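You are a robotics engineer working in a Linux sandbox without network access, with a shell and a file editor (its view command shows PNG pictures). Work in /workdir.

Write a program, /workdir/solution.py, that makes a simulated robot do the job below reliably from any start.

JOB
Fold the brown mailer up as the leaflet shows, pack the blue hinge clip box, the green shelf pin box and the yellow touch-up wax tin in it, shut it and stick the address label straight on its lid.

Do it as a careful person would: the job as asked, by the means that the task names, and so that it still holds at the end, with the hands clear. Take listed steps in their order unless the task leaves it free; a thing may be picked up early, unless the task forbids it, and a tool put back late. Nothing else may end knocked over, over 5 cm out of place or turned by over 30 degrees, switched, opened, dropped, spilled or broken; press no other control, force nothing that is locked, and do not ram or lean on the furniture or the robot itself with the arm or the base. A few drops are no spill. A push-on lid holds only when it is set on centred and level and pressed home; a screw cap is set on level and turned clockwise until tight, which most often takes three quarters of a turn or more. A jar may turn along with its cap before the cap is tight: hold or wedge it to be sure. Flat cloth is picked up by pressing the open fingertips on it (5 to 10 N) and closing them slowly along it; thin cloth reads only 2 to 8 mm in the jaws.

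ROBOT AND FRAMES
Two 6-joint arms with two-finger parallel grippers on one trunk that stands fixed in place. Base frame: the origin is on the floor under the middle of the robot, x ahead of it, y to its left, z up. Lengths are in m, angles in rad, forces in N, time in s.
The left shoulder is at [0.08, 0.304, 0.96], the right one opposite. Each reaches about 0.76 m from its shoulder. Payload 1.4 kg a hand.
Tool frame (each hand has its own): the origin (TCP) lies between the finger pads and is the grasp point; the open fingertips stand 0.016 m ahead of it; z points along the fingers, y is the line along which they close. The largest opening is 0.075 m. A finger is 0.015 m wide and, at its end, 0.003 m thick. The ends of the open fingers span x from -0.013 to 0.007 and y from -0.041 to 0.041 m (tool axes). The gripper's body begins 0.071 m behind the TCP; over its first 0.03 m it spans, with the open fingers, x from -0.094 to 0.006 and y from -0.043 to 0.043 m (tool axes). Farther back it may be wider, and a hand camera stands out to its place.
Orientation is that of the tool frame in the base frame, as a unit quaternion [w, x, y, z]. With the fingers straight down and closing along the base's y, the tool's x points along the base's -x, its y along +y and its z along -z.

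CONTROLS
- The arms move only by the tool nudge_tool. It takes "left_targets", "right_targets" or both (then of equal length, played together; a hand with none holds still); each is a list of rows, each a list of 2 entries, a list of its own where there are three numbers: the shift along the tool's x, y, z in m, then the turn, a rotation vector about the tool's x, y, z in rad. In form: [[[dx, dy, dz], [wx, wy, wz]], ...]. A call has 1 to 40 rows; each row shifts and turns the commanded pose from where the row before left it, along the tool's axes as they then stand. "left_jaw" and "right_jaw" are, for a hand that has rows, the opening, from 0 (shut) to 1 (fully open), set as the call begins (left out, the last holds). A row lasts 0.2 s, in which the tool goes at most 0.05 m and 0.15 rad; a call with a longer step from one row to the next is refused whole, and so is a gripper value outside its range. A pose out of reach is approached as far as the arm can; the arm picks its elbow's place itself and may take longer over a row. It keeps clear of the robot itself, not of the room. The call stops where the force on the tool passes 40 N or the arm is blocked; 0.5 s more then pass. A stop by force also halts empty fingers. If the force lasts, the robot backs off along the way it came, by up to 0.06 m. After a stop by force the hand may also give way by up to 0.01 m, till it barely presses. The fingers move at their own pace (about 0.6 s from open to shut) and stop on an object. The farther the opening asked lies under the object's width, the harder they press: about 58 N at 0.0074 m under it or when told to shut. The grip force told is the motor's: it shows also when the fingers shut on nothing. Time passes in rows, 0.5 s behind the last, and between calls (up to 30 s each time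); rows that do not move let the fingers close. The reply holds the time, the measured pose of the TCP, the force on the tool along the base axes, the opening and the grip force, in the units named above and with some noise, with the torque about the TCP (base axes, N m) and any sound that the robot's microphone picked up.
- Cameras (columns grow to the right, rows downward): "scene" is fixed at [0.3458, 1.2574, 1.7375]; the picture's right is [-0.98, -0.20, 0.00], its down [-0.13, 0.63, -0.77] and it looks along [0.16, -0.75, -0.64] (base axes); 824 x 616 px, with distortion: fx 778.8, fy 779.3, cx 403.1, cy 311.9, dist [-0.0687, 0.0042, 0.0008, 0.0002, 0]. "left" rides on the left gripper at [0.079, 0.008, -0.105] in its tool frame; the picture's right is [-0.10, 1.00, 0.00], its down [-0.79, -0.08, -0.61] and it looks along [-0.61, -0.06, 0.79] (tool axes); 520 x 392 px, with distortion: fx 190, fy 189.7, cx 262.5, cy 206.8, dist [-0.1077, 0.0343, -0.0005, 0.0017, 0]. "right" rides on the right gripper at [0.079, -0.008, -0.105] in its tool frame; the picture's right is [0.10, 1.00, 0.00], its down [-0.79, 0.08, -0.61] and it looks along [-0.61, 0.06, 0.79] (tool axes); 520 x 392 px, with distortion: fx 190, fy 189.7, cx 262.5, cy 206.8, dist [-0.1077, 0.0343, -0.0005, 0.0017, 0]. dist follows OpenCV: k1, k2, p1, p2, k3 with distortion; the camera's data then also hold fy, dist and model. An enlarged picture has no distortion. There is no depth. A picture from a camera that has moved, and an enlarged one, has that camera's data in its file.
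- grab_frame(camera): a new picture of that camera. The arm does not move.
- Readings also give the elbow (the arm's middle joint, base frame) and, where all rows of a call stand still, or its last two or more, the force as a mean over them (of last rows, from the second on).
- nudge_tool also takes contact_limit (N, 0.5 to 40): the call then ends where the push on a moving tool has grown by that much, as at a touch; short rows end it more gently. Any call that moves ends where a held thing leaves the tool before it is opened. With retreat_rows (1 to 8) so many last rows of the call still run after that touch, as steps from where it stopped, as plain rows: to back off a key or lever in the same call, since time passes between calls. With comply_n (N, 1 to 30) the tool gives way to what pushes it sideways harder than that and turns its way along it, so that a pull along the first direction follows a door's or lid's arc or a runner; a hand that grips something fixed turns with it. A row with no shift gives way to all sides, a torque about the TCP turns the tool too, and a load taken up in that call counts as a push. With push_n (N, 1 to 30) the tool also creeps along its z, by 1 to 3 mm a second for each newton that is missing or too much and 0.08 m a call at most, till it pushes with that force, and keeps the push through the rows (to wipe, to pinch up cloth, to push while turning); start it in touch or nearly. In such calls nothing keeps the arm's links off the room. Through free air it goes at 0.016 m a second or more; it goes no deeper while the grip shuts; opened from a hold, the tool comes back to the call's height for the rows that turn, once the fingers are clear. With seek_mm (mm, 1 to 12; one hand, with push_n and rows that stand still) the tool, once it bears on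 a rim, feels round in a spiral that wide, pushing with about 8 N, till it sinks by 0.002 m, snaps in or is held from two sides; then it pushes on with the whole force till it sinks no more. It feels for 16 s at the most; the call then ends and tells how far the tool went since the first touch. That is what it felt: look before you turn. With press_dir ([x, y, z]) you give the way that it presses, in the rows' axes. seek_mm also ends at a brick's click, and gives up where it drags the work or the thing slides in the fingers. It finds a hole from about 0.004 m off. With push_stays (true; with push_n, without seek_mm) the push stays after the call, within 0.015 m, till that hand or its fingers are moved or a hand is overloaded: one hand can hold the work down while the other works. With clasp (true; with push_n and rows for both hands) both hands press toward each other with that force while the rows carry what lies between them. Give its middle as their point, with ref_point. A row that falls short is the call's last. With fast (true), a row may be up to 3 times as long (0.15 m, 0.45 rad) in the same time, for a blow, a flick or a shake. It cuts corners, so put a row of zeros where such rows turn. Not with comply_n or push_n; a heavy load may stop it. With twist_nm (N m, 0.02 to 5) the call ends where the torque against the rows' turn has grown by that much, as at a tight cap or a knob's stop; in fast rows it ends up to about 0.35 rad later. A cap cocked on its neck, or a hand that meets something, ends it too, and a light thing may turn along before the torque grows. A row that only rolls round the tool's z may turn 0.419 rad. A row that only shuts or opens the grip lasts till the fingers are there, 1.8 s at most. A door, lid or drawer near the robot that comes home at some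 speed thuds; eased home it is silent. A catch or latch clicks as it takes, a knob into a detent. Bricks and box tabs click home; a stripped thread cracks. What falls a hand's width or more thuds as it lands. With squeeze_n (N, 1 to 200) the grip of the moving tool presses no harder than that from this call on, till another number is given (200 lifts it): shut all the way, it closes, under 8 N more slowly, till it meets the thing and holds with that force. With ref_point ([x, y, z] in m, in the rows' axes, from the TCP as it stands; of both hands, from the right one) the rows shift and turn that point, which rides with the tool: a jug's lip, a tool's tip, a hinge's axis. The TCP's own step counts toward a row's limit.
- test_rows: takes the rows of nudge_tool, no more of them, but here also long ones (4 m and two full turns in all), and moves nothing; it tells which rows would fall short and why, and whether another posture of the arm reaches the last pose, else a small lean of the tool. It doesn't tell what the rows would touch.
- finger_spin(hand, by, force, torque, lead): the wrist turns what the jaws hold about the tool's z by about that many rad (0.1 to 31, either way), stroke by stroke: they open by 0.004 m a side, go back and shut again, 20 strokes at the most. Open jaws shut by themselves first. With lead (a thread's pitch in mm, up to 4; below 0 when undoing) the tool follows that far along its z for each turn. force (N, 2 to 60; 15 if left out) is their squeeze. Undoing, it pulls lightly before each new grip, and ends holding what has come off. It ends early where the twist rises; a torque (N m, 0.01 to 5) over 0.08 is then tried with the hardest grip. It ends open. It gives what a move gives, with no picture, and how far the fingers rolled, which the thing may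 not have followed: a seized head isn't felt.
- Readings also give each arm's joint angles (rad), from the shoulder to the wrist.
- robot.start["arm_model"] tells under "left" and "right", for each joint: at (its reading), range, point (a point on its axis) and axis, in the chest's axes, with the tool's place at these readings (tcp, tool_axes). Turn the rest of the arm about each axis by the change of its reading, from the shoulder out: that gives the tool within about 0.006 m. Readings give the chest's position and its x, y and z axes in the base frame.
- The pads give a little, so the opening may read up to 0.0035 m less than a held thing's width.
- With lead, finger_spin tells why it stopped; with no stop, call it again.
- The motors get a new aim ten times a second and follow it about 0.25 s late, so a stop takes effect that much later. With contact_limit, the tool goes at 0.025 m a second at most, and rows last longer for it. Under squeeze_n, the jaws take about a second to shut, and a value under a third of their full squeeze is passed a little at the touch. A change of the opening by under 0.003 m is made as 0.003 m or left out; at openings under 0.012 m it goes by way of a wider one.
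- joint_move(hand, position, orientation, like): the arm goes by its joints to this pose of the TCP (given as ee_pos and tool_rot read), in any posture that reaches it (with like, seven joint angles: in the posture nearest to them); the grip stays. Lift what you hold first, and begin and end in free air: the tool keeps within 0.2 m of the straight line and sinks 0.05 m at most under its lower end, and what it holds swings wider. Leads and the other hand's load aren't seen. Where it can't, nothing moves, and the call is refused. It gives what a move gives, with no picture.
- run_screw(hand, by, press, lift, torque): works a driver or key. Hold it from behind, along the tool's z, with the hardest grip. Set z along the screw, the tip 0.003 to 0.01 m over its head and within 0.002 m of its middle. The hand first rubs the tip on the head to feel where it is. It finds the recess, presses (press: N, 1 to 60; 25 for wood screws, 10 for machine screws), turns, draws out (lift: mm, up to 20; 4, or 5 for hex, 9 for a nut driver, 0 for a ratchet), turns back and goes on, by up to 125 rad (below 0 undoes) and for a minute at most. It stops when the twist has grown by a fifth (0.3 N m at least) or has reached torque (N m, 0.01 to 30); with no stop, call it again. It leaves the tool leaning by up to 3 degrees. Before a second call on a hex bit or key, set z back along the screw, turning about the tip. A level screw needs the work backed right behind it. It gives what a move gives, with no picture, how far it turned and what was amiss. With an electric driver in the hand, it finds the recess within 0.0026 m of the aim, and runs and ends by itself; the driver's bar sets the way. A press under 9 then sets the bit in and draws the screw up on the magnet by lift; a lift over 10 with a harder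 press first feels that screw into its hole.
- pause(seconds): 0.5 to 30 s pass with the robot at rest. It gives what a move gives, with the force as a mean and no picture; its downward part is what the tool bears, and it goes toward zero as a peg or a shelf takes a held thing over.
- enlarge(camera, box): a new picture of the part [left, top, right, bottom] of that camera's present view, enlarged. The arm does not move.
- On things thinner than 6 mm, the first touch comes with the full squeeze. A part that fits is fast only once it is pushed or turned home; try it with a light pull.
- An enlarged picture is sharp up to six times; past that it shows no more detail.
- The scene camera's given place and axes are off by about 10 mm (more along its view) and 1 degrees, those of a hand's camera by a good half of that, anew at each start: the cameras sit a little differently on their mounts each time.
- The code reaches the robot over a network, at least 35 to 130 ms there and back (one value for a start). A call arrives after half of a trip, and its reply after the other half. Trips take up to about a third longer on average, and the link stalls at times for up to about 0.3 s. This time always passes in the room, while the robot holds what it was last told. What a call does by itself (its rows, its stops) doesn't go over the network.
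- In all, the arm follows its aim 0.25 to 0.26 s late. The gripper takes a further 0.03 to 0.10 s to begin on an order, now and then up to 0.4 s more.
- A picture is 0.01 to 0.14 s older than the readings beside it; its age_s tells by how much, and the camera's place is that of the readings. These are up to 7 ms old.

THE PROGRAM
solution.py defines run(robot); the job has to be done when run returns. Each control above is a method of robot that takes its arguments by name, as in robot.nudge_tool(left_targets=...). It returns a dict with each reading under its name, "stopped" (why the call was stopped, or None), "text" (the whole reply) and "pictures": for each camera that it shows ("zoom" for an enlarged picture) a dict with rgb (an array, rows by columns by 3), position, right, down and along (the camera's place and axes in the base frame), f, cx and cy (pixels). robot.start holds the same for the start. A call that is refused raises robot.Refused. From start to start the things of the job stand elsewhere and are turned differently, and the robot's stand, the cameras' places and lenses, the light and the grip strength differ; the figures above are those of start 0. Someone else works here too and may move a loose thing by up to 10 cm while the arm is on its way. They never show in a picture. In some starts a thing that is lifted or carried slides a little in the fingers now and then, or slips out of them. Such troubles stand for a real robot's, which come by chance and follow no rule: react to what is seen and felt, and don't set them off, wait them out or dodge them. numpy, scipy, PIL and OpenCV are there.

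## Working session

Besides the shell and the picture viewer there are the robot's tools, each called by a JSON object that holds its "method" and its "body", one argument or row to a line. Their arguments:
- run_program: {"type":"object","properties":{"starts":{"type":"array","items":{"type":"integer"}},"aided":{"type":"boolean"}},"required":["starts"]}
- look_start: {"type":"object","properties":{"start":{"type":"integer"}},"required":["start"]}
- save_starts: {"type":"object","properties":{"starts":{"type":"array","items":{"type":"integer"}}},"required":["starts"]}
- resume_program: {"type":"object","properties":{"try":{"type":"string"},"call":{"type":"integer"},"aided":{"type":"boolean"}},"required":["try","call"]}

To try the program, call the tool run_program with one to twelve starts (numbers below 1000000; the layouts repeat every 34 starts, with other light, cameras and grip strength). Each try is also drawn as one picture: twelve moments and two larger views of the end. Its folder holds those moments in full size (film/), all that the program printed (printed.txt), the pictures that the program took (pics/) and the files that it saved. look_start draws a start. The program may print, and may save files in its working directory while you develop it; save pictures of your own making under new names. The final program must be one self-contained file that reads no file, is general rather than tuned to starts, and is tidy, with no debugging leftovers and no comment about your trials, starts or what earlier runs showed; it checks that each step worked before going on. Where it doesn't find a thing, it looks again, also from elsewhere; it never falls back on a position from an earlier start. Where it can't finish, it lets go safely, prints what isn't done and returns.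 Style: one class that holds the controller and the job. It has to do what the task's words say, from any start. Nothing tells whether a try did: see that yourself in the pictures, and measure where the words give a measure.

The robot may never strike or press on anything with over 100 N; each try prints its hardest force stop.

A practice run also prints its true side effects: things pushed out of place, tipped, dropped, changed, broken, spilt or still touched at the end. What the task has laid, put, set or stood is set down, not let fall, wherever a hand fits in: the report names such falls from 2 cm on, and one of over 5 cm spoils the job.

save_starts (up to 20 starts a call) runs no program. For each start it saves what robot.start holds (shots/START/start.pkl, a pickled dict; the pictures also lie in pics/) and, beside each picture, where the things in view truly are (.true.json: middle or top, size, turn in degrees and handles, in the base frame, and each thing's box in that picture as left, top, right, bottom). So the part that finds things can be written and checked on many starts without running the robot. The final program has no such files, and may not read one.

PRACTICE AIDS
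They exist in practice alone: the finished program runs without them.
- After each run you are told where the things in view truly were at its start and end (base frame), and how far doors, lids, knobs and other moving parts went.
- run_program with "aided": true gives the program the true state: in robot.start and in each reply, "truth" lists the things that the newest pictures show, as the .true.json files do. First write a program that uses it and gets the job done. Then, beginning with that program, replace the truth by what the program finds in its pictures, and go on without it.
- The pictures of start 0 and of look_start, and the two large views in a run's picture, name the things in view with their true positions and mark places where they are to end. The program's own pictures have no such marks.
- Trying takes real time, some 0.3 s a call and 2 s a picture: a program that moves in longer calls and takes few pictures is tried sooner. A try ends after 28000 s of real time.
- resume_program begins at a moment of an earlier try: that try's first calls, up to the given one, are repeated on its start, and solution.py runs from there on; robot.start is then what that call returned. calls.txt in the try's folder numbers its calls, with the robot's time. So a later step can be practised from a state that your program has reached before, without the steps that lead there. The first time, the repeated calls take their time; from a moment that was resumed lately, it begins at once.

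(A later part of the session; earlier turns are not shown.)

```bash
cd /workdir && cat src/e_fold.py
```

```text
    # ------------------------------------------------------------ sliding the mailer

    def drag(self, points, goal, level=CARD, tilt=0, press=9):
        """Presses a fingertip of each hand on the given point of the card and moves both till the box is at the goal."""
        def at(hand, box, z, force=(0, 0, 0)):
            R = box[:3, :3] @ axes(lean(90, tilt), [0, -1, 0]) if tilt else axes(-UP, [-1, 0, 0])
            return self.within_reach(hand, tip_at(apply(box, [*points[hand], level + z]), R)), np.array(force, float)
        self.go({h: [at(h, self.box, 0.1), at(h, self.box, 0.012)] for h in HANDS}, jaws={h: 0 for h in HANDS})
        stages, paths = [between(self.box, goal, u) for u in np.linspace(0, 1, 6)], {}
        for h in HANDS:
            pulls = [0.52 * press * unit(apply(b, [*points[h], 0]) - apply(a, [*points[h], 0]) + 1e-9)
                     for a, b in zip(stages, stages[1:])]
            paths[h] = [at(h, self.box, 0, force) for force in (0 * UP, -UP, -2 * UP, -press * UP, pulls[0] - press * UP)]
            paths[h] += [at(h, box, 0, pull - UP * press) for box, pull in zip(stages[1:], pulls)]
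        if self.go(paths, speed=0.07, still=1):
            self.settle(HANDS, 7, 2, 0.006, (1, 1, 0))
        tips, spots = (np.array([complex(*p[h][:2]) for h in HANDS])
                       for p in ({h: apply(self.true_pose(h), TIP) for h in HANDS}, points))
        turn = np.angle((tips[0] - tips[1]) / (spots[0] - spots[1]))
        middle = tips.mean() - np.exp(1j * turn) * spots.mean()
        self.box = on_bench(middle.real, middle.imag, np.degrees(turn))
        for h in HANDS: self.log('dragged', h)
        self.go({h: [at(h, self.box, z) for z in (0, 0.017, 0.127)] for h in HANDS}, still=1)

    def slide(self, goal):
        """Takes the front wall between the jaws and slides the box to the goal."""
        hand = 'left' if goal[1, 3] + self.box[1, 3] > 0 else 'right'

        def at(z):
            return self.spot(hand, 0.045, -WALL_Y - 0.003, z, 0, 52 if self.angles['tuck flap'] > 30 else 12, 90)
        aside = 0.2 + max(0, SIDE[hand] * (goal[1, 3] - self.box[1, 3]))
        self.go({OTHER[hand]: [self.overview(OTHER[hand], aside, -0.03, 0.18, 20, 22, 30)]})
        self.pinch(hand, [at(0.12), at(0.08)], at(0.036))
        start, path = self.box, []
        for u in np.linspace(0, 1, 5)[1:]:
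            self.box = between(start, goal, u)
            path.append(at(0.036))
        self.follow(hand, path, speed=0.08, still=1)
        self.log('slid', hand)
        self.let_go(hand, [at(0.1)])

    def bring(self, goal):
        """Moves the mailer to the goal in the way that its state allows, turning it by an eighth of a turn at a time."""
        self.station, stuck = goal, 0
        for attempt in range(16):
            start, (far, turn) = self.box, gap(self.box, goal)
            if max(far / 0.012, turn / 0.06) < max(1, attempt / 6) + stuck:
                self.station = self.box if stuck else goal
                return
            stop = between(self.box, goal, 0.8 / max(turn, 0.8))
            if self.angles['back wall'] < 20:
                self.drag({hand: -0.1 * SIDE[hand] * between(self.box, stop, 0.5)[1, :2] for hand in HANDS}, stop)
            else:
                if self.angles['lid'] > 86:
                    self.drag({hand: (0.075 * SIDE[hand], 0) for hand in HANDS}, stop, LID_Z)
                elif self.angles['front wall'] < 78:
                    self.drag({hand: (0.125 * SIDE[hand], -0.028) for hand in HANDS}, stop, tilt=12)
                else:
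                    self.slide(stop)
                self.park(*HANDS)
            self.watch()
            stuck += np.less(gap(self.box, start), (0.004, 0.02)).all()
        raise Unfinished('the mailer does not slide to its place')

    def go_on_at(self, station):
        """Takes both hands clear, looks for the mailer and brings it to the station."""
        self.park(*HANDS)
        self.watch()
        self.bring(station)

    def keep_place(self):
        """Brings the mailer back if it has been pushed far off its station."""
        if np.greater(gap(self.box, self.station), (0.035, 0.17)).any():
            self.go_on_at(self.station)
            self.park(*HANDS)

    # ------------------------------------------------------------ folding

    def spot(self, hand, out, y, z, toward=0, tilt=0, roll=0, force=(0, 0, 0), box=None):
        """A fingertip's pose and force in the box frame, X counted toward the hand's own side.

        The fingers lean by tilt, inward at toward 0 and to the back at 90. Roll swings the camera outward.
        """
        flip, box = np.array([SIDE[hand], 1, 1]), self.box if box is None else box
        R = axes(lean(180 - toward, tilt) * flip, turn_z(roll) @ [0, -1, 0] * flip)
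        return self.within_reach(hand, box @ tip_at(flip * [out, y, z], R)), box[:3, :3] @ (flip * force)

    def overview(self, hand, *place):
        """A spot above the mailer, taken as if its front faced the robot."""
        return self.spot(hand, *place, box=on_bench(*self.box[:2, 3], np.clip(wrap(heading_of(self.box) + 90), -15, 20) - 90))

    def tip(self, hand):
        return apply(inverse(self.box) @ self.true_pose(hand), TIP) * [SIDE[hand], 1, 1]

    def lookout(self, hand):
        if self.angles['left outer wall'] > 80:
            return self.overview(hand, 0.21, -0.01, 0.18, 15, 20, 25)
        return self.overview(hand, 0.13, -0.03, 0.16, 20, 22, 30)

    def shifted(self, hand, place, out=0.0, y=0.0, z=0.0):
        M = place[0] if isinstance(place, tuple) else place
        return self.within_reach(hand, pose(p=self.box[:3, :3] @ [SIDE[hand] * out, y, z]) @ M)

    def backed(self, hand, by):
        return self.arms[hand].aim @ pose(p=[0, 0, -by])

    def pressing(self, hand, out, y, toward, tilt, roll, force=(0, 0, -16)):
        """The way down to the card and the press that holds it on the bench."""
        z = CARD + 0.004 * cos_sin(tilt)[1]
        return [self.spot(hand, out, y, z + 0.012, toward, tilt, roll), self.spot(hand, out, y, z, toward, tilt, roll),
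                self.spot(hand, out, y, z, toward, tilt, roll, force)]

    def unpress(self, hand):
        """Takes a pressing hand off the card; the jaws part a little, since the card may cling to their tips."""
        self.go({hand: [self.arms[hand].aim, self.backed(hand, 0.008)]}, speed=0.05)
        self.go({hand: [self.backed(hand, 0.003)]}, jaws={hand: 0.15}, still=1)

    def lift_rim(self, hand, crease, outward, width, angle, push, attitude, dwell, fade=0.6):
        """Presses the outer finger's pad against the rim of a flap that lies flat, and carries it up by friction."""
        crease, outward, half = np.array(crease), np.array(outward), self.arms[hand].jaw * OPENING / 2

        def at(r, z, inward=0.0, up=0.0):
            M, force = self.spot(hand, *(crease + r * outward), z, *attitude, force=(*(-inward * outward), up))
            return M @ pose(p=[0, half * np.sign(M[2, 1]), 0]), force

        def pad():
            M = inverse(self.box) @ self.true_pose(hand)
            p = apply(M, TIP - [0, half * np.sign(M[2, 1]), 0])
            return (p[:2] * [SIDE[hand], 1] - crease) @ outward, p[2]
        self.go({hand: [at(width + 0.009, 0.012)]}, speed=0.1)
        self.go({hand: [at(width + 0.007, 0, 0, -2.5)]}, speed=0.05)
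        z = np.clip(pad()[1], -0.003, 0.001)
        self.go({hand: [at(width, z, 3, -2.5), at(width, z, push + 1, -2)]}, speed=0.03)
        self.log(f'rim {np.multiply(pad(), 1e3).round(1)}', hand)
        if pad()[0] < width - 0.012:
            self.go({hand: [at(width + 0.009, 0.003)]}, speed=0.05)
            return
        radius = np.clip(pad()[0], width - 0.006, width + 0.006)
        self.go({hand: [at(radius * c, z + radius * s, push * (1 - fade * s), c - (1 - fade / 1.2) * push * s)
                        for c, s in map(cos_sin, np.linspace(0, angle, 7)[1:])]}, speed=0.05, still=1)
        for _ in range(3):
            self.log(f'lifted {np.multiply(pad(), 1e3).round(1)}', hand)
            reached = np.degrees(np.arctan2(pad()[1] - z, pad()[0]))
            if reached > angle - 13:
                break
            (c, s), arm = cos_sin(reached), self.arms[hand]
            self.go({hand: [(arm.aim, arm.force[:3] + at(0, 0, 1.2 * s, 1.2 * c)[1])]}, still=1)
        self.wait(dwell)
        c, s = cos_sin(angle)
        self.go({hand: [at(radius * c + 0.002, z + radius * s), at(width + 0.006, z + radius * s + 0.005)]}, speed=0.1)
        self.log('left', hand)

    def holds_at(self, hand, place):
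        """Whether the hand presses the box down at this place already. If it holds it otherwise, it lets go."""
        arm = self.arms[hand]
        if arm.holding and (not arm.force.any() or np.greater(gap(arm.aim, place[0]), (0.012, 0.15)).any()):
            self.leave(hand)
        return arm.holding

    def hold_down(self, hand, out, y, attitude):
        path = self.pressing(hand, out, y, *attitude)
        if not self.holds_at(hand, path[-1]):
            self.go({hand: [self.shifted(hand, path[0], z=0.06)]}, jaws={hand: 0})
            self.arms[hand].holding = True
            self.go({hand: path}, speed=0.1)

    def fold_wall(self, wall):
        """Stands the front or the back wall up: by its left ear at first, then by pushing it far over."""
        ear, pushes = f'left {wall.split()[0]} ear', 0
        for _ in tries(12, lambda: self.angles[wall] > 85.5 - 4 * max(pushes - 1, 0), f'the {wall} does not stand'):
            self.keep_place()
            if self.angles[wall] < 25 and self.angles[ear] < 11:
                self.lift_ear(wall)
            else:
                self.hold_down('right', *WALL_HOLDS[wall])
                if self.angles[wall] < 40 or self.angles[ear] > 6:
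                    self.raise_wall(wall, ear)
                else:
                    (self.push_back_wall if wall == 'back wall' else self.push_front_wall)()
                    pushes += 1
            self.park('left')
            self.watch({wall: (0, 110), ear: (-10, 50)}, ['left'])

    def lift_ear(self, wall):
        """Gives the wall's left ear a first bend, so that a finger can get under it."""
        hand, way = 'left', 1 if wall == 'back wall' else -1
        self.hold_down('right', -0.005, 0.02 * way, (-15, 25, 50) if way > 0 else (20, 25, 70))
        self.go({hand: [self.spot(hand, 0.16, 0.08 * way, 0.05, 0, 13, 0)]}, jaws={hand: 0.5})
        self.lift_rim(hand, (EAR_X, 0.08 * way), (1, 0), 0.0523, 48, 5, (0, 13, 0), 0.5)
        self.go({hand: [self.spot(hand, 0.17, 0.08 * way, 0.07, 0, 13, 0)]})

    def ear_grip(self, hand, wall, angle, ear, slant):
        """The pose in which the jaws pinch the wall's ear at these fold angles, slanting toward the wall's crease."""
        flip, way = np.array([SIDE[hand], 1, 1]), -1 if wall == 'front wall' else 1
        (c, s), (ce, se), (cs, ss) = cos_sin(angle), cos_sin(ear), cos_sin(slant)
        radial = np.array([0, way * c, s])
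        outward = np.array([ce, -way * s * se, c * se])
        R = axes(-(cs * outward + ss * radial) * flip, way * (ss * outward - cs * radial) * flip)
        p = np.array([EAR_X, way * WALL_Y, CARD / 2]) + 0.031 * radial + 0.035 * outward
        return self.box @ tip_at(p * flip, R, np.array([-0.002, 0, 0.006]))

    def pinches(self, hand):
        """Whether there is card between the shut jaws."""
        return self.reading[f'{hand}_gripper_width'] > 0.001

    def follow(self, hand, poses, **options):
        """Goes through the poses, taking the path up again where loose card has slipped in the jaws."""
        if not self.go({hand: poses}, **options):
            self.go({hand: poses[-1:]}, **options)

    def raise_wall(self, wall, ear):
        """Takes the ear between the jaws, turns the wall up by it and bends the ear back into the wall's plane."""
        hand, angle, (*stages, rest) = 'left', self.angles[wall], WALL_STAGES[wall]
        if angle > 25:
            stages = [(angle, self.angles[ear] + 5, rest[2] - 6)] + [s for s in stages if s[0] > 80]
        grip = self.ear_grip(hand, wall, *stages[0])
        if angle > 25:
            way_in = [grip @ pose(p=[0, 0, -0.033]), grip]
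        else:
            up = 0.0035 + max(0, 0.0523 * cos_sin(self.angles[ear] + 5)[1] - 0.0205)
            way_in = [self.shifted(hand, grip, out, 0, z) for out, z in ((0.048, up), (0.022, up), (0, 0.0035))]
        above = self.shifted(hand, way_in[0], 0.012, 0, 0.04)
        self.go({hand: [above]}, jaws={hand: 0.42})
        self.go({hand: way_in[:1]}, speed=0.1)
        self.go({hand: way_in[1:]}, speed=0.06)
        self.go({}, jaws={hand: 0}, still=6, squeeze_n=20)
        self.log(f'shut {self.reading[hand + "_gripper_width"]}', hand)
        if not self.pinches(hand):
            return self.let_go(hand, [way_in[0], above])
        for a, b in zip(stages, stages[1:]):
            self.follow(hand, [self.ear_grip(hand, wall, *u) for u in np.linspace(a, b, 5)[1:]])
        self.wait(9)
        self.log('dwelt', hand)
        self.follow(hand, [self.ear_grip(hand, wall, *u) for u in np.linspace(stages[-1], rest, 4)[1:]])
        self.go({}, jaws={hand: 0.35}, still=2, squeeze_n=200)
        self.go({hand: [self.backed(hand, 0.04), self.shifted(hand, self.backed(hand, 0.04), z=0.04),
                        self.spot(hand, 0.18, -0.03, 0.14, 10, 25, 10)]})
        self.angles.update({wall: 52, ear: 0})

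    def overbend(self, hand, at, start, angle, stiffness, dwell, firm=0):
        """Pushes a flap from its start far beyond where it is to rest, and keeps it there till the crease has set."""
        self.go({hand: [at(a, push=stiffness * min(a - start, 70)) for a in np.linspace(start, angle, 13)[1:]]}, speed=0.06)
        self.settle([hand], 110 * stiffness)
        self.log('settled', hand)
        if firm:
            (aim, way), force = at(angle, push=1), self.arms[hand].force[:3]
            self.go({hand: [(aim, force + way * (firm - force @ way))]}, still=1)
        self.wait(dwell)
        self.log('dwelt', hand)
        self.go({hand: [at(a, push=stiffness * p) for a, p in ((angle - 20, 35), (angle - 45, 7))]}, speed=0.08)

    def push_back_wall(self, angle=150):
        hand, start = 'left', self.angles['back wall']

        def at(a, off=0.0, out=None, push=0.0):
            (c, s), u = cos_sin(a), np.clip((a - 70) / 70, 0, 1)
            y, z = WALL_Y + 0.048 * c + (off + 0.007) * s, CARD / 2 + 0.048 * s - (off + 0.007) * c
            return self.spot(hand, out or 0.082 - 0.012 * u, y, z, -8, 63 - 23 * u, 0, (0, -push * s, push * c))
        first = at(start, 0.012, 0.17)
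        self.go({hand: [self.shifted(hand, first, z=z) for z in (0.06, 0)]}, jaws={hand: 0})
        self.go({hand: [at(start, 0.012)]}, speed=0.07)
        self.overbend(hand, at, start, angle, 0.075, 15, 15)
        last = at(88, 0.015, 0.17)
        self.go({hand: [at(88, 0.015), last, self.shifted(hand, last, z=0.07)]})
        self.angles['back wall'] = 85

    def push_front_wall(self, angle=152):
        hand, start = 'left', self.angles['front wall']

        def at(a, off=0.0, push=0.0):
            c, s = cos_sin(a)
            y = WALL_Y + max(0.046 * c + 0.007 * s, 0.0585 * c + 0.003) if a < 90 else WALL_Y + 0.046 * c + 0.007 * s
            return self.spot(hand, 0.05, -y - off, max(CARD / 2 + 0.046 * s - 0.007 * c, 0.004),
                             *scheduled(FRONT_PUSH, a), (0, push * max(s, c), push * c))
        first = at(start, 0.012)
        self.go({hand: [self.shifted(hand, first, z=0.05)]}, jaws={hand: 0})
        self.go({hand: [first]}, speed=0.1)
        self.log('behind', hand)
        self.overbend(hand, at, start, angle, 0.07, 15, 15)
        last = at(88, 0.015)
        self.go({hand: [last, self.shifted(hand, last, 0.03, 0, 0.06)]})
        self.angles['front wall'] = 85

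    def squeeze_ear(self, hand, end, attempt):
        """Slides the parted jaws in astride the wall, sweeping its ear along, and squeezes the ear flat to the wall."""
        name, way, opening, inside = f'{hand} {end} ear', 1 if end == 'back' else -1, 0.042, 0.008
        wall = WALL_Y + 0.026 / np.tan(np.radians(self.angles[f'{end} wall']))

        def at(past, across, push=0.0, z=0.026):
            return self.spot(hand, EAR_X - past, way * (wall - across), z, 0, *((44, -87) if way > 0 else (38, -82)),
                             (-push, 0, 0))
        first, low = -0.028 - 0.004 * attempt - opening / 2 if self.angles[name] < 40 else 0, 0.018 + 0.004 * way
        self.go({hand: [self.shifted(hand, at(-0.06, first), z=z) for z in (0.06, 0.009)]}, jaws={hand: opening / OPENING})
        self.go({hand: [at(*u) for u in (
            (-0.043, first, 0, low), (-0.042, -opening / 2, 0, low), (-0.037, 0, 0, low + 0.003), (-0.025, inside - 0.002, 1, 0.022),
            (0, inside - 0.002, 2.5), (0.015, inside, 3))]}, speed=0.06, still=1)
        self.settle([hand], 6, close=0.003)
        self.log('deep', hand)
        if self.tip(hand)[0] < EAR_X - 0.009:
            self.go({hand: [at(0.015, 0.004, 1.5)]}, speed=0.02, jaws={hand: 0}, still=6 + 8 * attempt, squeeze_n=15)
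        self.log(f'shut {self.reading[hand + "_gripper_width"]}', hand)
        out = [at(past, inside) for past in (0.005, -0.035, -0.055)]
        self.go({hand: out[:2] + [self.shifted(hand, out[2], *u) for u in ((0.005, 0, 0.034), (0.02, -0.025 * (way + 1), 0.075))]},
                speed=0.1, jaws={hand: opening / OPENING}, squeeze_n=200)
        self.angles[name] = 86

    def fold_ears(self, hand):
        for end in ('back', 'front'):
            name = f'{hand} {end} ear'
            for attempt in tries(5, lambda: self.angles[name] > 77, f'the {name} does not stay in'):
                self.keep_place()
                self.hold_down(OTHER[hand], *EAR_HOLD)
                self.squeeze_ear(hand, end, attempt)
                self.park(hand)
                self.watch({name: (-20, 120), f'{end} wall': (50, 100)}, [hand])
        self.park(*HANDS)

    def astride(self, hand, out, z, tilt, slant, force=(0, 0, 0), y=-0.008, half=0.0):
        """A pose whose jaws close across the side wall. The point given lies half outside of their middle."""
        (c, s), (cs, ss) = cos_sin(tilt), cos_sin(slant)
        toward, total = np.degrees(np.arctan2(ss, s * cs)), np.degrees(np.arccos(c * cs))
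        return self.spot(hand, out - half * c, y, z + half * s, toward, total, 0, force)

    def lift_side(self, hand):
        self.go({hand: [self.spot(hand, 0.215, 0, 0.1, 0, 13, 0)]}, jaws={hand: 0.5})
        self.lift_rim(hand, ((TOP_X + INNER_X) / 2, 0), (1, 0), 0.06, 62, 7.5, (0, 13, 0), 1, 0.2)
        self.go({hand: [self.spot(hand, 0.225, 0, 0.1, 0, 13, 0)]})

    def raise_side(self, hand, jaw):
        """Takes the inner wall between the jaws and draws the side up by it, so that the outer wall's crease sets."""
        def at(outer, inner, off=0.0, up=0.0, push=0.0, half=0.0):
            (c, s), (ci, si) = cos_sin(outer), cos_sin(inner)
            return self.astride(hand, OUTER_X + 0.0626 * c + 0.035 * ci + off, CARD / 2 + 0.0626 * s + 0.035 * si + up,
                                90 - inner, 15, (-push * s, 0, 0), -0.02, half)
        wide = jaw * OPENING / 2 - 0.015
        first = (6 + 450 * wide, 44 + 180 * wide)
        self.go({hand: [at(0, 42, 0.062, 0.07, half=wide)]}, jaws={hand: jaw})
        self.go({hand: [at(*u, half=wide) for u in ((0, 42, 0.06, -0.004), (0, 42, 0.02, -0.004), (4, 42, 0, -0.003))]}, speed=0.07)
        self.log('around', hand)
        self.go({hand: [at(*first)]}, jaws={hand: 0}, still=7, squeeze_n=20)
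        self.log(f'shut {self.reading[hand + "_gripper_width"]}', hand)
        if self.pinches(hand):
            self.follow(hand, [at(*u, push=2.2) for u in np.linspace(first, (88, 92), 7)[1:]], speed=0.1)
            self.wait(8)
            self.log(f'dwelt {self.reading[hand + "_gripper_width"]}', hand)
            self.follow(hand, [at(*u) for u in np.linspace((88, 92), (56, 66), 4)[1:]], speed=0.1)
        self.go({}, jaws={hand: 0.35}, still=2, squeeze_n=200)
        self.go({hand: [self.backed(hand, 0.05), self.shifted(hand, self.backed(hand, 0.05), z=0.03)]})

    def over_side(self, hand, out, z, tilt=0, slant=50, force=(0, 0, 0), half=0.005):
        return self.astride(hand, out, z, tilt, slant, force, np.interp(slant, (25, 50), (-0.008, 0.026)), half)

    def roll_side(self, hand):
        """One finger backs the outer wall while the other rolls the inner wall over."""
        opening, up = 0.048, 0.006 * (hand == 'left' and self.angles[f'{hand} wall top'] < 30)

        def at(out, z, tilt, slant, force=(0, 0, 0)):
            return self.over_side(hand, out, z, tilt, slant, force, opening / 2)
        self.go({hand: [at(0.235, 0.15, 45, 10), at(0.235, 0.03, 45, 10)]}, jaws={hand: opening / OPENING})
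        self.go({hand: [at(0.19, 0.03, 45, 20, (-1, 0, 0)), at(0.135, 0.042, 45, 36, (-2, 0, 0))]}, speed=0.07)
        self.log('over', hand)
        self.follow(hand, [at(SIDE_FACE, 0.04 + up / 2, 45, 42, (-3, 0, -1))], speed=0.05, still=1)
        self.follow(hand, [at(SIDE_FACE, z + up, tilt, slant, (-2.5, 0, -1.5))
                           for z, tilt, slant in ((0.038, 30, 46), (0.036, 15, 49), (0.036, 0, 50))], speed=0.04, still=1)
        self.log('rolled', hand)
        self.lock_side(hand, 0.03 + up)

    def lock_side(self, hand, height):
        """Squeezes the rolled wall, so that its tabs come over their slots, and presses them home with the palm."""
        def at(z, force=(0, 0, 0)):
            return self.over_side(hand, SIDE_FACE, z, force=force)

        def palm(z, rub, push):
            M, force = self.over_side(hand, 0.09, z, force=(7, 0, -rub), half=-0.009)
            return M, np.r_[force - UP * push, np.cross(M[:3, :3] @ (PALM_EDGE - TIP), -UP * push)]
        self.follow(hand, [at(height, (0, 0, -1))], speed=0.02, jaws={hand: 0}, still=7, squeeze_n=35)
        self.log(f'shut {self.reading[hand + "_gripper_width"]} {self.reading[hand + "_grasp_force"]}', hand)
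        width = self.reading[f'{hand}_gripper_width']
        if self.pinches(hand) and self.tip(hand)[2] < 0.052:
            self.go({hand: [at(0.03, (6, 0, -1))]})
            self.follow(hand, [palm(0.03, 1, 0)], speed=0.02, jaws={hand: 0.24}, still=1, squeeze_n=200)
            self.follow(hand, [palm(0.015, 4, 2)], speed=0.02, still=1)
            self.log('rubbed', hand)
            for push in (8, 14, 19, 22) if width < 0.0168 else ():
                if self.clicks >= 2 or not self.go({hand: [palm(0.013, 3, push)]}, speed=0.02, still=2):
                    break
                self.log(f'palm {push}', hand)
            self.follow(hand, [palm(0.015, 0, 0), at(0.024)], speed=0.04)
        self.go({}, jaws={hand: max(0.4, (width + 0.012) / OPENING)}, still=2, squeeze_n=200)
        self.go({hand: [self.over_side(hand, SIDE_FACE, 0.08, 0, 45)]}, speed=0.12)

    def relock_side(self, hand):
        """Comes down astride a wall that is rolled in but not locked, and squeezes it again."""
        self.go({hand: [self.over_side(hand, SIDE_FACE, z, 0, 45) for z in (0.13, 0.08)]}, jaws={hand: 0.4})
        self.go({hand: [self.over_side(hand, SIDE_FACE, 0.03)]}, speed=0.08, still=1)
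        self.log('astride', hand)
        self.lock_side(hand, 0.026)

    def seat_tabs(self, hand, out):
        """Presses on the rolled wall's top, harder and harder, till both of its tabs have clicked home."""
        def at(z, push=0):
            return self.spot(hand, out, -0.012, z, 65, 11, 85, (0, 0, -push))
        self.go({hand: [at(0.12), at(0.08)]}, jaws={hand: 0.3}, still=1)
        self.settle([hand], 3, 1)
        for push in (3, 12, 19, 25, 31):
            if self.clicks >= 2 or self.tip(hand)[2] < 0.052 or not self.go({hand: [at(0.063, push)]}, speed=0.03, still=2):
                break
            self.log(f'seat {push}', hand)
        self.go({hand: [at(0.063), at(0.09)]})

    def fold_side(self, hand):
        """Lifts, raises, rolls and seats the side wall, each as its state asks for, till both tabs have clicked."""
        names = [f'{hand} {part}' for part in ('outer wall', 'wall top', 'inner wall')]
        self.clicks, presses = 0, 0
        self.clear_wing(hand)
        for attempt in tries(16, lambda: self.clicks >= 2 and self.angles[names[0]] > 78, f'the {hand} side wall is not locked'):
            self.keep_place()
            outer, states = self.angles[names[0]], ROLLED_SIDE + RAISED_SIDE
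            if outer > 78 and presses % 2 == 0:
                self.park(*HANDS)
                self.watch()
                self.seat_tabs(hand, (0.092, 0.088, 0.095)[presses % 3])
            else:
                self.hold_down(OTHER[hand], *SIDE_HOLD)
                if outer > 78:
                    self.relock_side(hand)
                elif outer > 33:
                    self.roll_side(hand)
                else:
                    self.lift_side(hand)
                    self.raise_side(hand, 1 if attempt in (2, 4, 5) else 0.7)
                    states = RAISED_SIDE
            presses += outer > 78
            self.park(hand)
            self.watch(None, [hand], [dict(zip(names, state)) for state in states])
        self.angles.update({**dict(zip(names, (90, 85, 95))), 'front wall': 89, 'back wall': 89,
                            f'{hand} front ear': 90, f'{hand} back ear': 90})
        self.park(*HANDS)

    def leave(self, hand):
        """Takes a hand that holds the box down off it."""
        if self.pinches(hand) or self.tip(hand)[2] > 0.02:
            self.let_go(hand, [])
        else:
            self.unpress(hand)
        self.arms[hand].holding = False
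        self.go({hand: [self.backed(hand, 0.07), self.lookout(hand)]}, still=1)

    def park(self, *hands):
        """Takes the hands to where their cameras overlook the box."""
        for hand in hands:
            if self.arms[hand].holding:
                self.leave(hand)
        self.go({hand: [self.lookout(hand)] for hand in hands}, still=1)
        for hand in hands:
            self.anchor(hand)
```

```bash
cd /workdir && cat src/f_shut.py src/g_pack.py
```

```text
    # ------------------------------------------------------------ shutting

    def pinch(self, hand, above, grip, jaw=0.45, squeeze=20):
        """Comes to the grip by way of the poses above it and shuts the jaws. Tells whether they hold card."""
        self.go({hand: above}, jaws={hand: jaw})
        self.go({hand: [grip]}, speed=0.08)
        self.go({}, jaws={hand: 0}, still=6, squeeze_n=squeeze)
        return self.pinches(hand)

    def let_go(self, hand, away, jaw=0.45):
        self.go({hand: [self.arms[hand].aim]})
        self.go({}, jaws={hand: jaw}, still=2, squeeze_n=200)
        if away:
            self.go({hand: away}, still=1)

    def hold_wall(self, hand, above, grip):
        """Takes a wall between the jaws and presses the box down by it."""
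        if not self.holds_at(hand, grip):
            self.arms[hand].holding = True
            self.pinch(hand, above, grip, squeeze=40)
            self.go({hand: [(grip[0], -13 * UP)]})

    def hold_side(self, hand):
        *above, grip = (self.astride(hand, 0.095, z, 0, 38, y=y) for y, z in ((-0.05, 0.13), (-0.02, 0.08), (-0.02, 0.036)))
        self.hold_wall(hand, above, grip)

    def hold_front(self, hand):
        *above, grip = (self.spot(hand, out, -WALL_Y - 0.003, z, 0, 52, 90) for out, z in ((0.08, 0.13), (0.06, 0.08), (0.045, 0.038)))
        self.hold_wall(hand, above, grip)

    def on_lid(self, along, ahead, lid=None):
        """The Y and Z of the point so far along the lid from its crease and so far ahead of it."""
        (cw, sw), lid = cos_sin(self.angles['back wall']), self.angles['lid'] if lid is None else lid
        c, s = cos_sin(self.angles['back wall'] + lid)
        return WALL_Y + WALL_SPAN * cw + along * c - ahead * s, CARD / 2 + WALL_SPAN * sw + along * s + ahead * c

    def wing_grip(self, hand, angle, r=0.024, up=0.0):
        (c, s), toward = cos_sin(angle), max(angle, -8)
        y, z = self.on_lid(0.06, r * s)
        return self.spot(hand, WING_X + r * c, y, z + up, toward, 52, 90 - toward)

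    def turn_wing(self, hand, goal):
        """Takes the lid's wing between the jaws and turns it to this angle. Tells whether they got hold of it."""
        start = self.angles[f'{hand} wing']
        above = [self.wing_grip(hand, start, 0.075, up) for up in (0.06, 0.015)]
        if not self.pinch(hand, above, self.wing_grip(hand, start), 0.5 + max(0, -start - 8) / 100):
            self.let_go(hand, above[::-1], 0.6)
            return False
        self.log('pinched', hand)
        self.follow(hand, [self.wing_grip(hand, angle) for angle in np.linspace(start, goal, 7)[1:]])
        self.log('turned', hand)
        return True

    def clear_wing(self, hand):
        """Bends the lid's wing back if it stands in the side wall's way."""
        name = f'{hand} wing'
        for _ in range(3):
            self.watch({name: (-45, 60), 'back wall': (60, 95)}, [hand])
            if self.angles[name] < 6:
                return
            self.hold_down(OTHER[hand], *SIDE_HOLD)
            if self.turn_wing(hand, -28):
                self.wait(4)
                self.follow(hand, [self.wing_grip(hand, -4)])
                self.let_go(hand, [self.wing_grip(hand, -4, 0.075, up) for up in (0.015, 0.04)])
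            self.park(hand)

    def fold_wing(self, hand, dwell):
        """Turns the lid's wing forward between the jaws, then pushes it on with the outer finger till it is nearly flat."""
        name, half = f'{hand} wing', 0.014

        def pushed(angle, push=0.0, off=0.0):
            c, s = cos_sin(angle)
            return self.spot(hand, WING_X + 0.034 * c + (0.002 + off) * s - half,
                             *self.on_lid(0.06, 0.034 * s - (0.002 + off) * c, np.interp(angle, (100, 150), (0, -6))),
                             90, 52, 0, (-push * s, -push * c, 0))
        if self.angles[name] >= 60:
            behind = pushed(self.angles[name], 0, 0.008)
            self.go({hand: [self.shifted(hand, behind, 0, y, z) for y, z in ((-0.06, 0.04), (-0.04, 0), (0, 0))]},
                    jaws={hand: 2 * half / OPENING})
        elif not self.turn_wing(hand, 92):
            return
        self.follow(hand, [pushed(92, 1)], speed=0.03, jaws={hand: 2 * half / OPENING}, still=2, squeeze_n=200)
        self.overbend(hand, pushed, 92, 160, 0.05, dwell)
        self.go({hand: [pushed(85), self.shifted(hand, pushed(85), 0, -0.05, 0.01)]}, speed=0.1)
        self.angles[name] = 88

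    def across_lid(self, hand, y, z, pitch, force=(0, 0, 0), back=0.0):
        """A pose whose jaws close across the lid's far edge. The point given lies so far back of their middle."""
        s, (c, sn) = SIDE[hand], cos_sin(pitch)
        R = rexp([np.radians(pitch), 0, 0]) @ axes(lean(180, 30) * [s, 1, 1], [s, 0, 0])
        M = self.box @ tip_at([s * 0.025, y - back * c, z - back * sn], R)
        return self.within_reach(hand, M), self.box[:3, :3] @ force

    def fold_tuck(self, hand):
        """Turns the tuck flap forward between the jaws, then pushes it on with the upper finger."""
        half, lean = 0.012, 14

        def held(angle, lid, r=0.034, push=0.0):
            c, s = cos_sin(angle)
            return self.across_lid(hand, *self.on_lid(LID_SPAN + r * c, r * s, lid), max(angle + lid, 8), (0, push, 0))

        def pushed(angle, push=0.0):
            c, s = cos_sin(angle)
            return self.across_lid(hand, *self.on_lid(LID_SPAN + 0.038 * c + 0.002 * s, 0.038 * s - 0.002 * c, lean),
                                   np.interp(angle, (60, 90), (72, 55)), (0, np.interp(angle, (60, 120), (0.1, 0.55)) * push, -push), half)
        start, lid = self.angles['tuck flap'], self.angles['lid']
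        if not self.pinch(hand, [held(start, lid, 0.075)], held(start, lid), 0.5, 30):
            return self.let_go(hand, [held(start, lid, 0.075)])
        self.log('pinched', hand)
        self.follow(hand, [held(angle, 0, push=angle / 70) for angle in np.linspace(start, 75, 6)[1:]])
        self.log('turned', hand)
        self.wait(7)
        self.follow(hand, [held(60, lean, 0.038)], speed=0.04, still=1)
        self.log('leant', hand)
        self.follow(hand, [pushed(61, 1.5)], speed=0.02, jaws={hand: 2 * half / OPENING}, still=1, squeeze_n=200)
        self.log('opened', hand)
        for angles in ((70, 80, 90), (100, 105), (110, 115)):
            self.go({hand: [pushed(angle, np.interp(angle, (60, 80, 115), (2, 5, 7.5))) for angle in angles]}, speed=0.04, still=1)
            self.log(f'push {angles[-1]}', hand)
            if self.tip(hand)[2] < 0.152:
                break
        self.wait(5)
        self.go({hand: [pushed(angles[-1] - 12, 2), pushed(65), self.shifted(hand, pushed(60), 0.02, -0.04, 0.02)]}, speed=0.1)
        self.angles.update({'tuck flap': 68, 'lid': 4})

    def lower_lid(self, hand, lead):
        """Carries the lid down with the tuck flap bent far in between the parted jaws. Tells whether the flap went in.

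        The front fingertip has to stay on the flap's face: past its edge the jaws would clamp it.
        """
        arm, lid, turn = self.arms[hand], self.angles['lid'], 1.8

        def wedged(lid, depth, push=0.0, turn=0.0):
            c, s = cos_sin(lid)
            return self.across_lid(hand, *self.on_lid(LID_SPAN - depth, 0.033, lid), np.interp(lid, (16, 68), (12, 42)),
                                   (0, push * s - turn * c, -push * c - turn * s), -arm.jaw * OPENING / 2)

        def part(opening):
            """The order for the jaws, if they are not at this opening."""
            before, arm.jaw = arm.jaw, opening / OPENING
            return {hand: arm.jaw} if arm.jaw != before else None

        def lag(lid):
            """How far the fingertip trails its aim along the lid, and round the lid's crease."""
            (c, s), (_, y, z) = cos_sin(lid), self.box[:3, :3].T @ (self.fingertip(hand) - apply(arm.aim, TIP))
            return z * c - y * s, y * c + z * s

        def sink(lid, depth, opening, least, turn=0.0):
            """Pushes harder till the fingertip is so deep. Tells the push that it took."""
            for push in np.arange(least, 7.5, 0.7):
                self.go(jaws=part(opening), paths={hand: [wedged(lid, depth, push, turn)]}, speed=0.04, still=1)
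                self.log(f'sink {push:.1f} {lag(lid)[0] * 1e3:.0f} w{self.reading["right_gripper_width"]}', hand)
                if lag(lid)[0] < 0.0035:
                    break
            return push

        def give_up():
            self.go({hand: [arm.aim]}, jaws={hand: 1}, still=3)
            self.go({hand: [wedged(min(lid, 30), depth) for depth in (0, -0.06)]}, speed=0.06)
            return False
        self.go(jaws=part(0.05), paths={hand: [wedged(lid, -0.06)]})
        self.go({hand: [wedged(lid, -0.03), wedged(lid + lead, 0, 2.5)]}, speed=0.05)
        push = sink(lid + lead, 0.011, 0.05, 3)
        if lag(lid)[0] > 0.007:
            return give_up()
        lid = min(lid + 12, 62)
        push = sink(lid, 0.017, 0.036, push - 0.3, 0.8)
        for goal, opening in ((28, 0.036), (42, 0.036), (55, 0.04), (68, 0.04), (68, 0.04), (68, 0.04)):
            if goal > lid or (goal == lid and lag(lid)[1] > 0.008):
                push, turn = np.clip(push + 150 * lag(lid)[0], 1.5, 5.5), np.clip(turn + 200 * (lag(lid)[1] - 0.004), 1.8, 6)
                self.go(jaws=part(opening), paths={hand: [wedged(angle, np.interp(angle, (40, 68), (0.017, 0.014)), push, turn)
                                                          for angle in np.linspace(lid, goal, 3)[1:]]}, speed=0.07, still=1)
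                lid = goal
                self.log(f'moved {push:.1f} {turn:.1f} {fm(np.array(lag(lid)) * 1e3)} w{self.reading["right_gripper_width"]}', hand)
        if lag(lid)[1] > 0.012:
            return give_up()
        self.go({hand: [self.on_top(hand, 69, 24, 2, 0.022)]}, speed=0.04)
        self.log('over', hand)
        return True

    def on_top(self, hand, lid, pitch, push, half=0.032):
        """The pose in which the rear finger presses on the lid."""
        c, s = cos_sin(lid)
        return self.across_lid(hand, *self.on_lid(0.068, -0.002, lid), pitch, (0, -push * c, -push * s), half)

    def press_lid(self, hand):
        """Presses the lid home. Tells whether it went all the way down."""
        clear = self.shifted(hand, self.on_top(hand, 90, 8, 0), z=0.09)
        if self.angles['lid'] > 66:
            self.go({hand: [clear, self.on_top(hand, 66, 12, 0)]}, jaws={hand: 0.064 / OPENING})
        self.go({hand: [self.on_top(hand, 71, 12, 2.5)]}, speed=0.02, jaws={hand: 0.064 / OPENING}, still=1)
        self.log('in', hand)
        self.go({hand: [self.on_top(hand, *u) for u in ((80, 10, 5), (90, 8, 8), (90, 8, 14))]}, speed=0.04, still=2)
        self.wait(10)
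        self.log('down', hand)
        down = self.tip(hand)[2] < LID_Z + 0.003
        self.go({hand: [self.on_top(hand, 90, 8, 0), clear]}, speed=0.1)
        return down

    # ------------------------------------------------------------ handling the items

    def leeway(self, hand, M):
        """How far the joints stay off their limits at this pose, and the arm off the robot's body, in rad or dm."""
        model = self.arms[hand].model
        q, error = solve_joints(model, M, model.at)
        places = forward(model, q)[2]
        balls = ((places[3], 0.108), (places[4], 0.114), (apply(M, [0.087, 0, -0.118]), 0.07), (apply(M, [-0.09, 0, -0.08]), 0.11))
        return -1 if error > 0.001 else min(
            *(q - model.limits[:, 0] - 0.08), *(model.limits[:, 1] - 0.08 - q), q[2] - STRAIGHTEST,
            *(10 * (np.linalg.norm(np.maximum(p[::2] - BODY_CORNER, 0)) - radius) for p, radius in balls))

    def reachable(self, hand, M):
        return self.leeway(hand, M) > 0

    def bearing(self, hand, M):
        x, y, _ = M[:3, 3] - self.arms[hand].model.points[0]
        return np.degrees(np.arctan2(y, x))

    def overlook(self, hand, x, y, height=0.24):
        """Takes a picture of the bench round this place from well above it."""
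        heading = self.bearing(hand, pose(p=[x, y, 0]))
        self.go({hand: [self.within_reach(hand, tip_at([x, y, BENCH + height], axes(-UP, turn_z(heading) @ [-1, 0, 0])))]},
                jaws={hand: 1}, still=2)
        return self.look(hand)

    def sight_item(self, item, views, near=None):
        """Takes up the item's place from the view that shows it best. Tells whether one does."""
        best = max((locate_item(view, item, near) for view in views), key=lambda f: (f.score - 0.4) * min(f.pixels, 50))
        if best.score > 0.42:
            self.places[item.name] = best.pose
        return best.score > 0.42

    def search_item(self, item):
        for x, y in ITEM_LOOKOUTS:
            if self.sight_item(item, [self.overlook('left', x, y)]):
                return
        raise Unfinished(f'the {item.name} is not to be seen')

    def item_grip(self, place, tilt, up=0.0):
        """The hand's pose to hold an item that lies at this place, with the fingers leant along its length."""
        return place @ tip_at([0.007 * cos_sin(tilt)[1], 0, 0.0065 + up], axes(lean(0, tilt), [-1, 0, 0]))

    def can_grip(self, item, place, tilt):
        """Whether the left hand gets to the item at this place without meeting the others, the leaflet or the standing box."""
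        blocks = [(self.places[other.name], np.array(other.size) * [0.5, 0.5, 1])
                  for other in ITEMS if other is not item and other.name in self.places]
        blocks.append((self.leaflet @ pose(axes(LEAFLET_SLOPE, [1, 0, 0]), [0, -LEAFLET[1] / 2, 0]), (LEAFLET[0] / 2, 0, 0.3)))
        if self.angles['back wall'] > 45:
            blocks += [(self.box, (0.1, 0.06, 0.062)), (self.box @ pose(p=[0, 0.06, 0]), (0.14, 0.012, 0.225))]
        M = self.item_grip(place, tilt)
        return all(np.linalg.norm(np.maximum(np.abs(apply(inverse(frame) @ M, middle)) - half, 0)) > radius
                   for frame, half in blocks for *middle, radius in HAND_BALLS) and all(
            self.reachable('left', self.item_grip(place, tilt, up)) for up in (0, 0.05))

    def grip_choices(self, item, tilts, place=None):
        """The item's place, turned the way that the fingers are to lean, and their tilt, for each grip in reach."""
        place = self.places[item.name] if place is None else place
        bearing = self.bearing('left', place)
        turn = wrap(heading_of(place) - bearing, 180)
        turns = (0, 30, -30, 70, -70) if item.round else (turn, wrap(turn + 180))
        choices = [(on_bench(*place[:2, 3], bearing + turn), tilt) for tilt in tilts for turn in turns]
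        return [choice for choice in choices if self.can_grip(item, *choice)]

    def pick_up(self, item, tilts):
        """Comes down on the item, looking again on the way, and lifts it. Tells the tilt, or None if it is not held."""
        hand, heights = 'left', [0.09, 0.035]
        for _ in range(6):
            choices = self.grip_choices(item, tilts)
            if not choices:
                return None
            place, tilt = choices[0]
            if not heights:
                break
            if gap(self.arms[hand].aim, self.item_grip(place, tilt, 0.09))[0] > 0.07:
                self.rise(hand, 0.11)
            self.go({hand: [self.within_reach(hand, self.item_grip(place, tilt, heights.pop(0)))]}, jaws={hand: 1}, still=2)
            self.refind(item)
            if np.linalg.norm(self.places[item.name][:3, 3] - place[:3, 3]) > 0.025:
                heights = [0.09, 0.035]
        if self.descend(hand, [self.item_grip(place, tilt, up) for up in (0.022, 0.001)]) is None:
            return None
        self.log('around', hand)
        self.go({}, jaws={hand: 0}, still=7, squeeze_n=12)
        self.carrying = self.holds(item)
        self.log(f'width {self.reading["left_gripper_width"]}', hand)
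        if not self.carrying:
            self.go({}, jaws={hand: 1}, still=3, squeeze_n=200)
        self.go({hand: [self.item_grip(place, tilt, 0.03)]}, speed=0.08)
        return tilt if self.holds(item) else None

    def holds(self, item):
        return -0.006 < self.reading['left_gripper_width'] - item.size[1] < 0.003

    def height(self, hand):
        return apply(self.arms[hand].aim, TIP)[2] - BENCH

    def rise(self, hand, height):
        """Takes the fingertips straight up to this height, if they are lower."""
        lack = height - self.height(hand)
        if lack > 0.005:
            self.go({hand: [self.shifted(hand, self.arms[hand].aim, z=lack)]})

    def release(self, item, room):
        self.carrying = False
        self.go({}, jaws={'left': (item.size[1] + room) / OPENING}, still=3, squeeze_n=200)

    def free_spots(self, item, tilt):
        """The places on the bench that fingers at this tilt reach, the nearest ones that are in nobody's way first."""
        spots = PLAN[cv2.erode(np.uint8(self.wood), cv2.getStructuringElement(cv2.MORPH_ELLIPSE, (11, 11))) > 0]
        far = np.linalg.norm((spots - self.arms['left'].model.points[0])[:, :2], axis=1)
        spots = spots[(spots[:, 0] > self.plan.route[0][0, 3] - 0.06) & (spots[:, 0] < 0.62) & (spots[:, 1] > 0.15)
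                      & (far < 0.53 + 0.25 * cos_sin(tilt)[1])]
        room = np.minimum(room_left(spots, self.plan) - item.radius, self.apart(item, spots))
        way = np.linalg.norm(spots - self.places[item.name][:3, 3], axis=1)
        return spots[np.argsort(way + 20 * np.maximum(0.018 - room, 0))][:300]

    def apart(self, item, spots):
        """How much room the item would leave to the other ones at each of these spots."""
        return np.min([np.linalg.norm(spots - self.places[other.name][:3, 3], axis=1) - item.radius - other.radius
                       for other in ITEMS if other is not item], 0)

    def free_place(self, item, tilt):
        """Where to put the item that is held at this tilt, so that it can be gripped for packing."""
        for spot in self.free_spots(item, min(tilt, item.tilts[0])):
            for turn in (0, 25, -25):
                place = on_bench(*spot[:2], self.bearing('left', pose(p=spot)) + turn)
                if self.can_grip(item, place, tilt) and self.can_grip(item, place, item.tilts[0]):
                    return place
        return self.places[item.name]

    def draw(self, item, press=8):
        """Presses the fingertips on an item that can't be gripped where it lies, and drags it to where it can."""
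        hand, start = 'left', self.places[item.name]
        bearing, near = self.bearing(hand, start), min(self.apart(item, start[None, :3, 3])[0], 0) - 0.001
        goals = (spot for spot in self.free_spots(item, 12) if self.grip_choices(item, ASIDE_TILTS, pose(start[:3, :3], spot))
                 and self.apart(item, np.linspace(start[:3, 3], spot, 12)).min() > near)
        for goal in goals:
            for tilt, roll in DRAW_ATTITUDES:
                R = axes(lean(bearing, tilt), turn_z(bearing + roll) @ [-1, 0, 0])
                first, last = (tip_at(p + UP * item.size[2], R) for p in (start[:3, 3], goal))
                if self.reachable(hand, first) and self.reachable(hand, last):
                    force = press * (0.4 * unit(goal - start[:3, 3] + 1e-6) - UP)
                    self.rise(hand, 0.11)
                    self.go({hand: [self.shifted(hand, first, z=z) for z in (0.08, 0.015)]}, jaws={hand: 0})
                    self.go({hand: [first, (first, -press * UP), (first, force), (last, force), last]}, speed=0.06, still=1)
                    self.places[item.name] = pose(start[:3, :3], goal)
                    return
        raise Unfinished(f'the {item.name} is out of reach')

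    def set_aside(self, item):
        """One try to move the item to a free place."""
        if not self.grip_choices(item, ASIDE_TILTS):
            self.draw(item)
        elif (tilt := self.pick_up(item, ASIDE_TILTS)) is not None:
            self.put_down(item, self.free_place(item, tilt), tilt)
        self.rise('left', 0.09)
        self.refind(item)

    def put_down(self, item, place, tilt):
        self.go({'left': [self.item_grip(place, tilt, max(0.03, self.height('left') - 0.007))]}, speed=0.15)
        if self.holds(item):
            self.go({'left': [(self.item_grip(place, tilt), -2 * UP)]}, speed=0.06, still=1)
            self.places[item.name] = place
        self.release(item, OPENING)

    def refind(self, item):
        if not self.sight_item(item, [self.look('left')], self.places[item.name][:3, 3]):
            self.search_item(item)
        self.ilog(item)

    def look_in(self):
        hand = 'left'
        self.go({hand: [self.spot(hand, -0.015, -0.03, 0.15, 0, 0, 88)]}, jaws={hand: 0}, still=2)
        return self.look(hand)

    def descend(self, hand, aims):
        """Goes from aim to aim, making up at each for what the soft joints leave. None if something is in the way."""
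        trim = np.zeros(3)
        for aim in aims:
            for _ in range(3):
                moved = self.go({hand: [pose(p=trim) @ aim]}, speed=0.06, still=1)
                off = apply(aim, TIP) - self.fingertip(hand)
                print('     off', fm(self.box[:3,:3].T@off*1e3), 'trim', fm(self.box[:3,:3].T@trim*1e3))
                if not moved or off[2] < -0.007 or off[2] + trim[2] < -0.009:
                    return None
                if np.linalg.norm(off) < 0.002:
                    break
                trim = np.clip(trim + 0.7 * off, -0.012, 0.012)
        return trim

    def put_in(self, item, tilt):
        """Lowers the item that is held into the first of its berths that is free, and lets go."""
        def at(x, y, z):
            return self.item_grip(self.box @ pose(turn_z(90), [x, y, CARD]), tilt, z)
        hand, (x, y, *_) = 'left', item.berths[0]
        if not self.go({hand: [at(-0.23, -0.025, 0.035), at(-0.19, -0.025, 0.085)]}, speed=0.15, still=1):
            return
        self.watch()
        self.go({hand: [at(x, y - 0.02, 0.085), at(x, y - 0.004, 0.074)]}, speed=0.12, still=1)
        self.track(cameras=[hand])
        for x, y, floor, *end in item.berths:
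            if not self.holds(item):
                return
            trim = self.descend(hand, [at(x, y, z) for z in (0.068, 0.048, 0.027) if z > floor + 0.02]
                                + [at(x, y, floor + 0.005)])
            self.log('down', hand)
            if trim is not None:
                break
            self.rise(hand, 0.08)
        else:
            return self.rise(hand, 0.1)
        path = [at(*end, floor)]
        self.go({hand: [pose(p=trim) @ M for M in (at(*end, floor + 0.004), path[0])]}, speed=0.03, still=2)
        self.log('set', hand)
        self.release(item, 0.005)
        if item.shove:
            finger = TIP + [0, item.size[1] / 2 + 0.0025, 0]
            rolled = tip_at(apply(path[0], finger), rexp(self.box[:3, 1] * -0.3) @ path[0][:3, :3], finger)
            path += [self.shifted(hand, rolled, 0, 0, 0.002), self.shifted(hand, rolled, -item.shove - 0.0025, 0, 0.002),
                     self.shifted(hand, rolled, 0.005 - item.shove, 0, 0.004)]
        path += [self.shifted(hand, path[-1], 0, -0.004, 0.03), self.shifted(hand, path[-1], 0, -0.012, 0.085)]
        self.go({hand: [pose(p=trim) @ M for M in path[1:]]}, speed=0.05)
```

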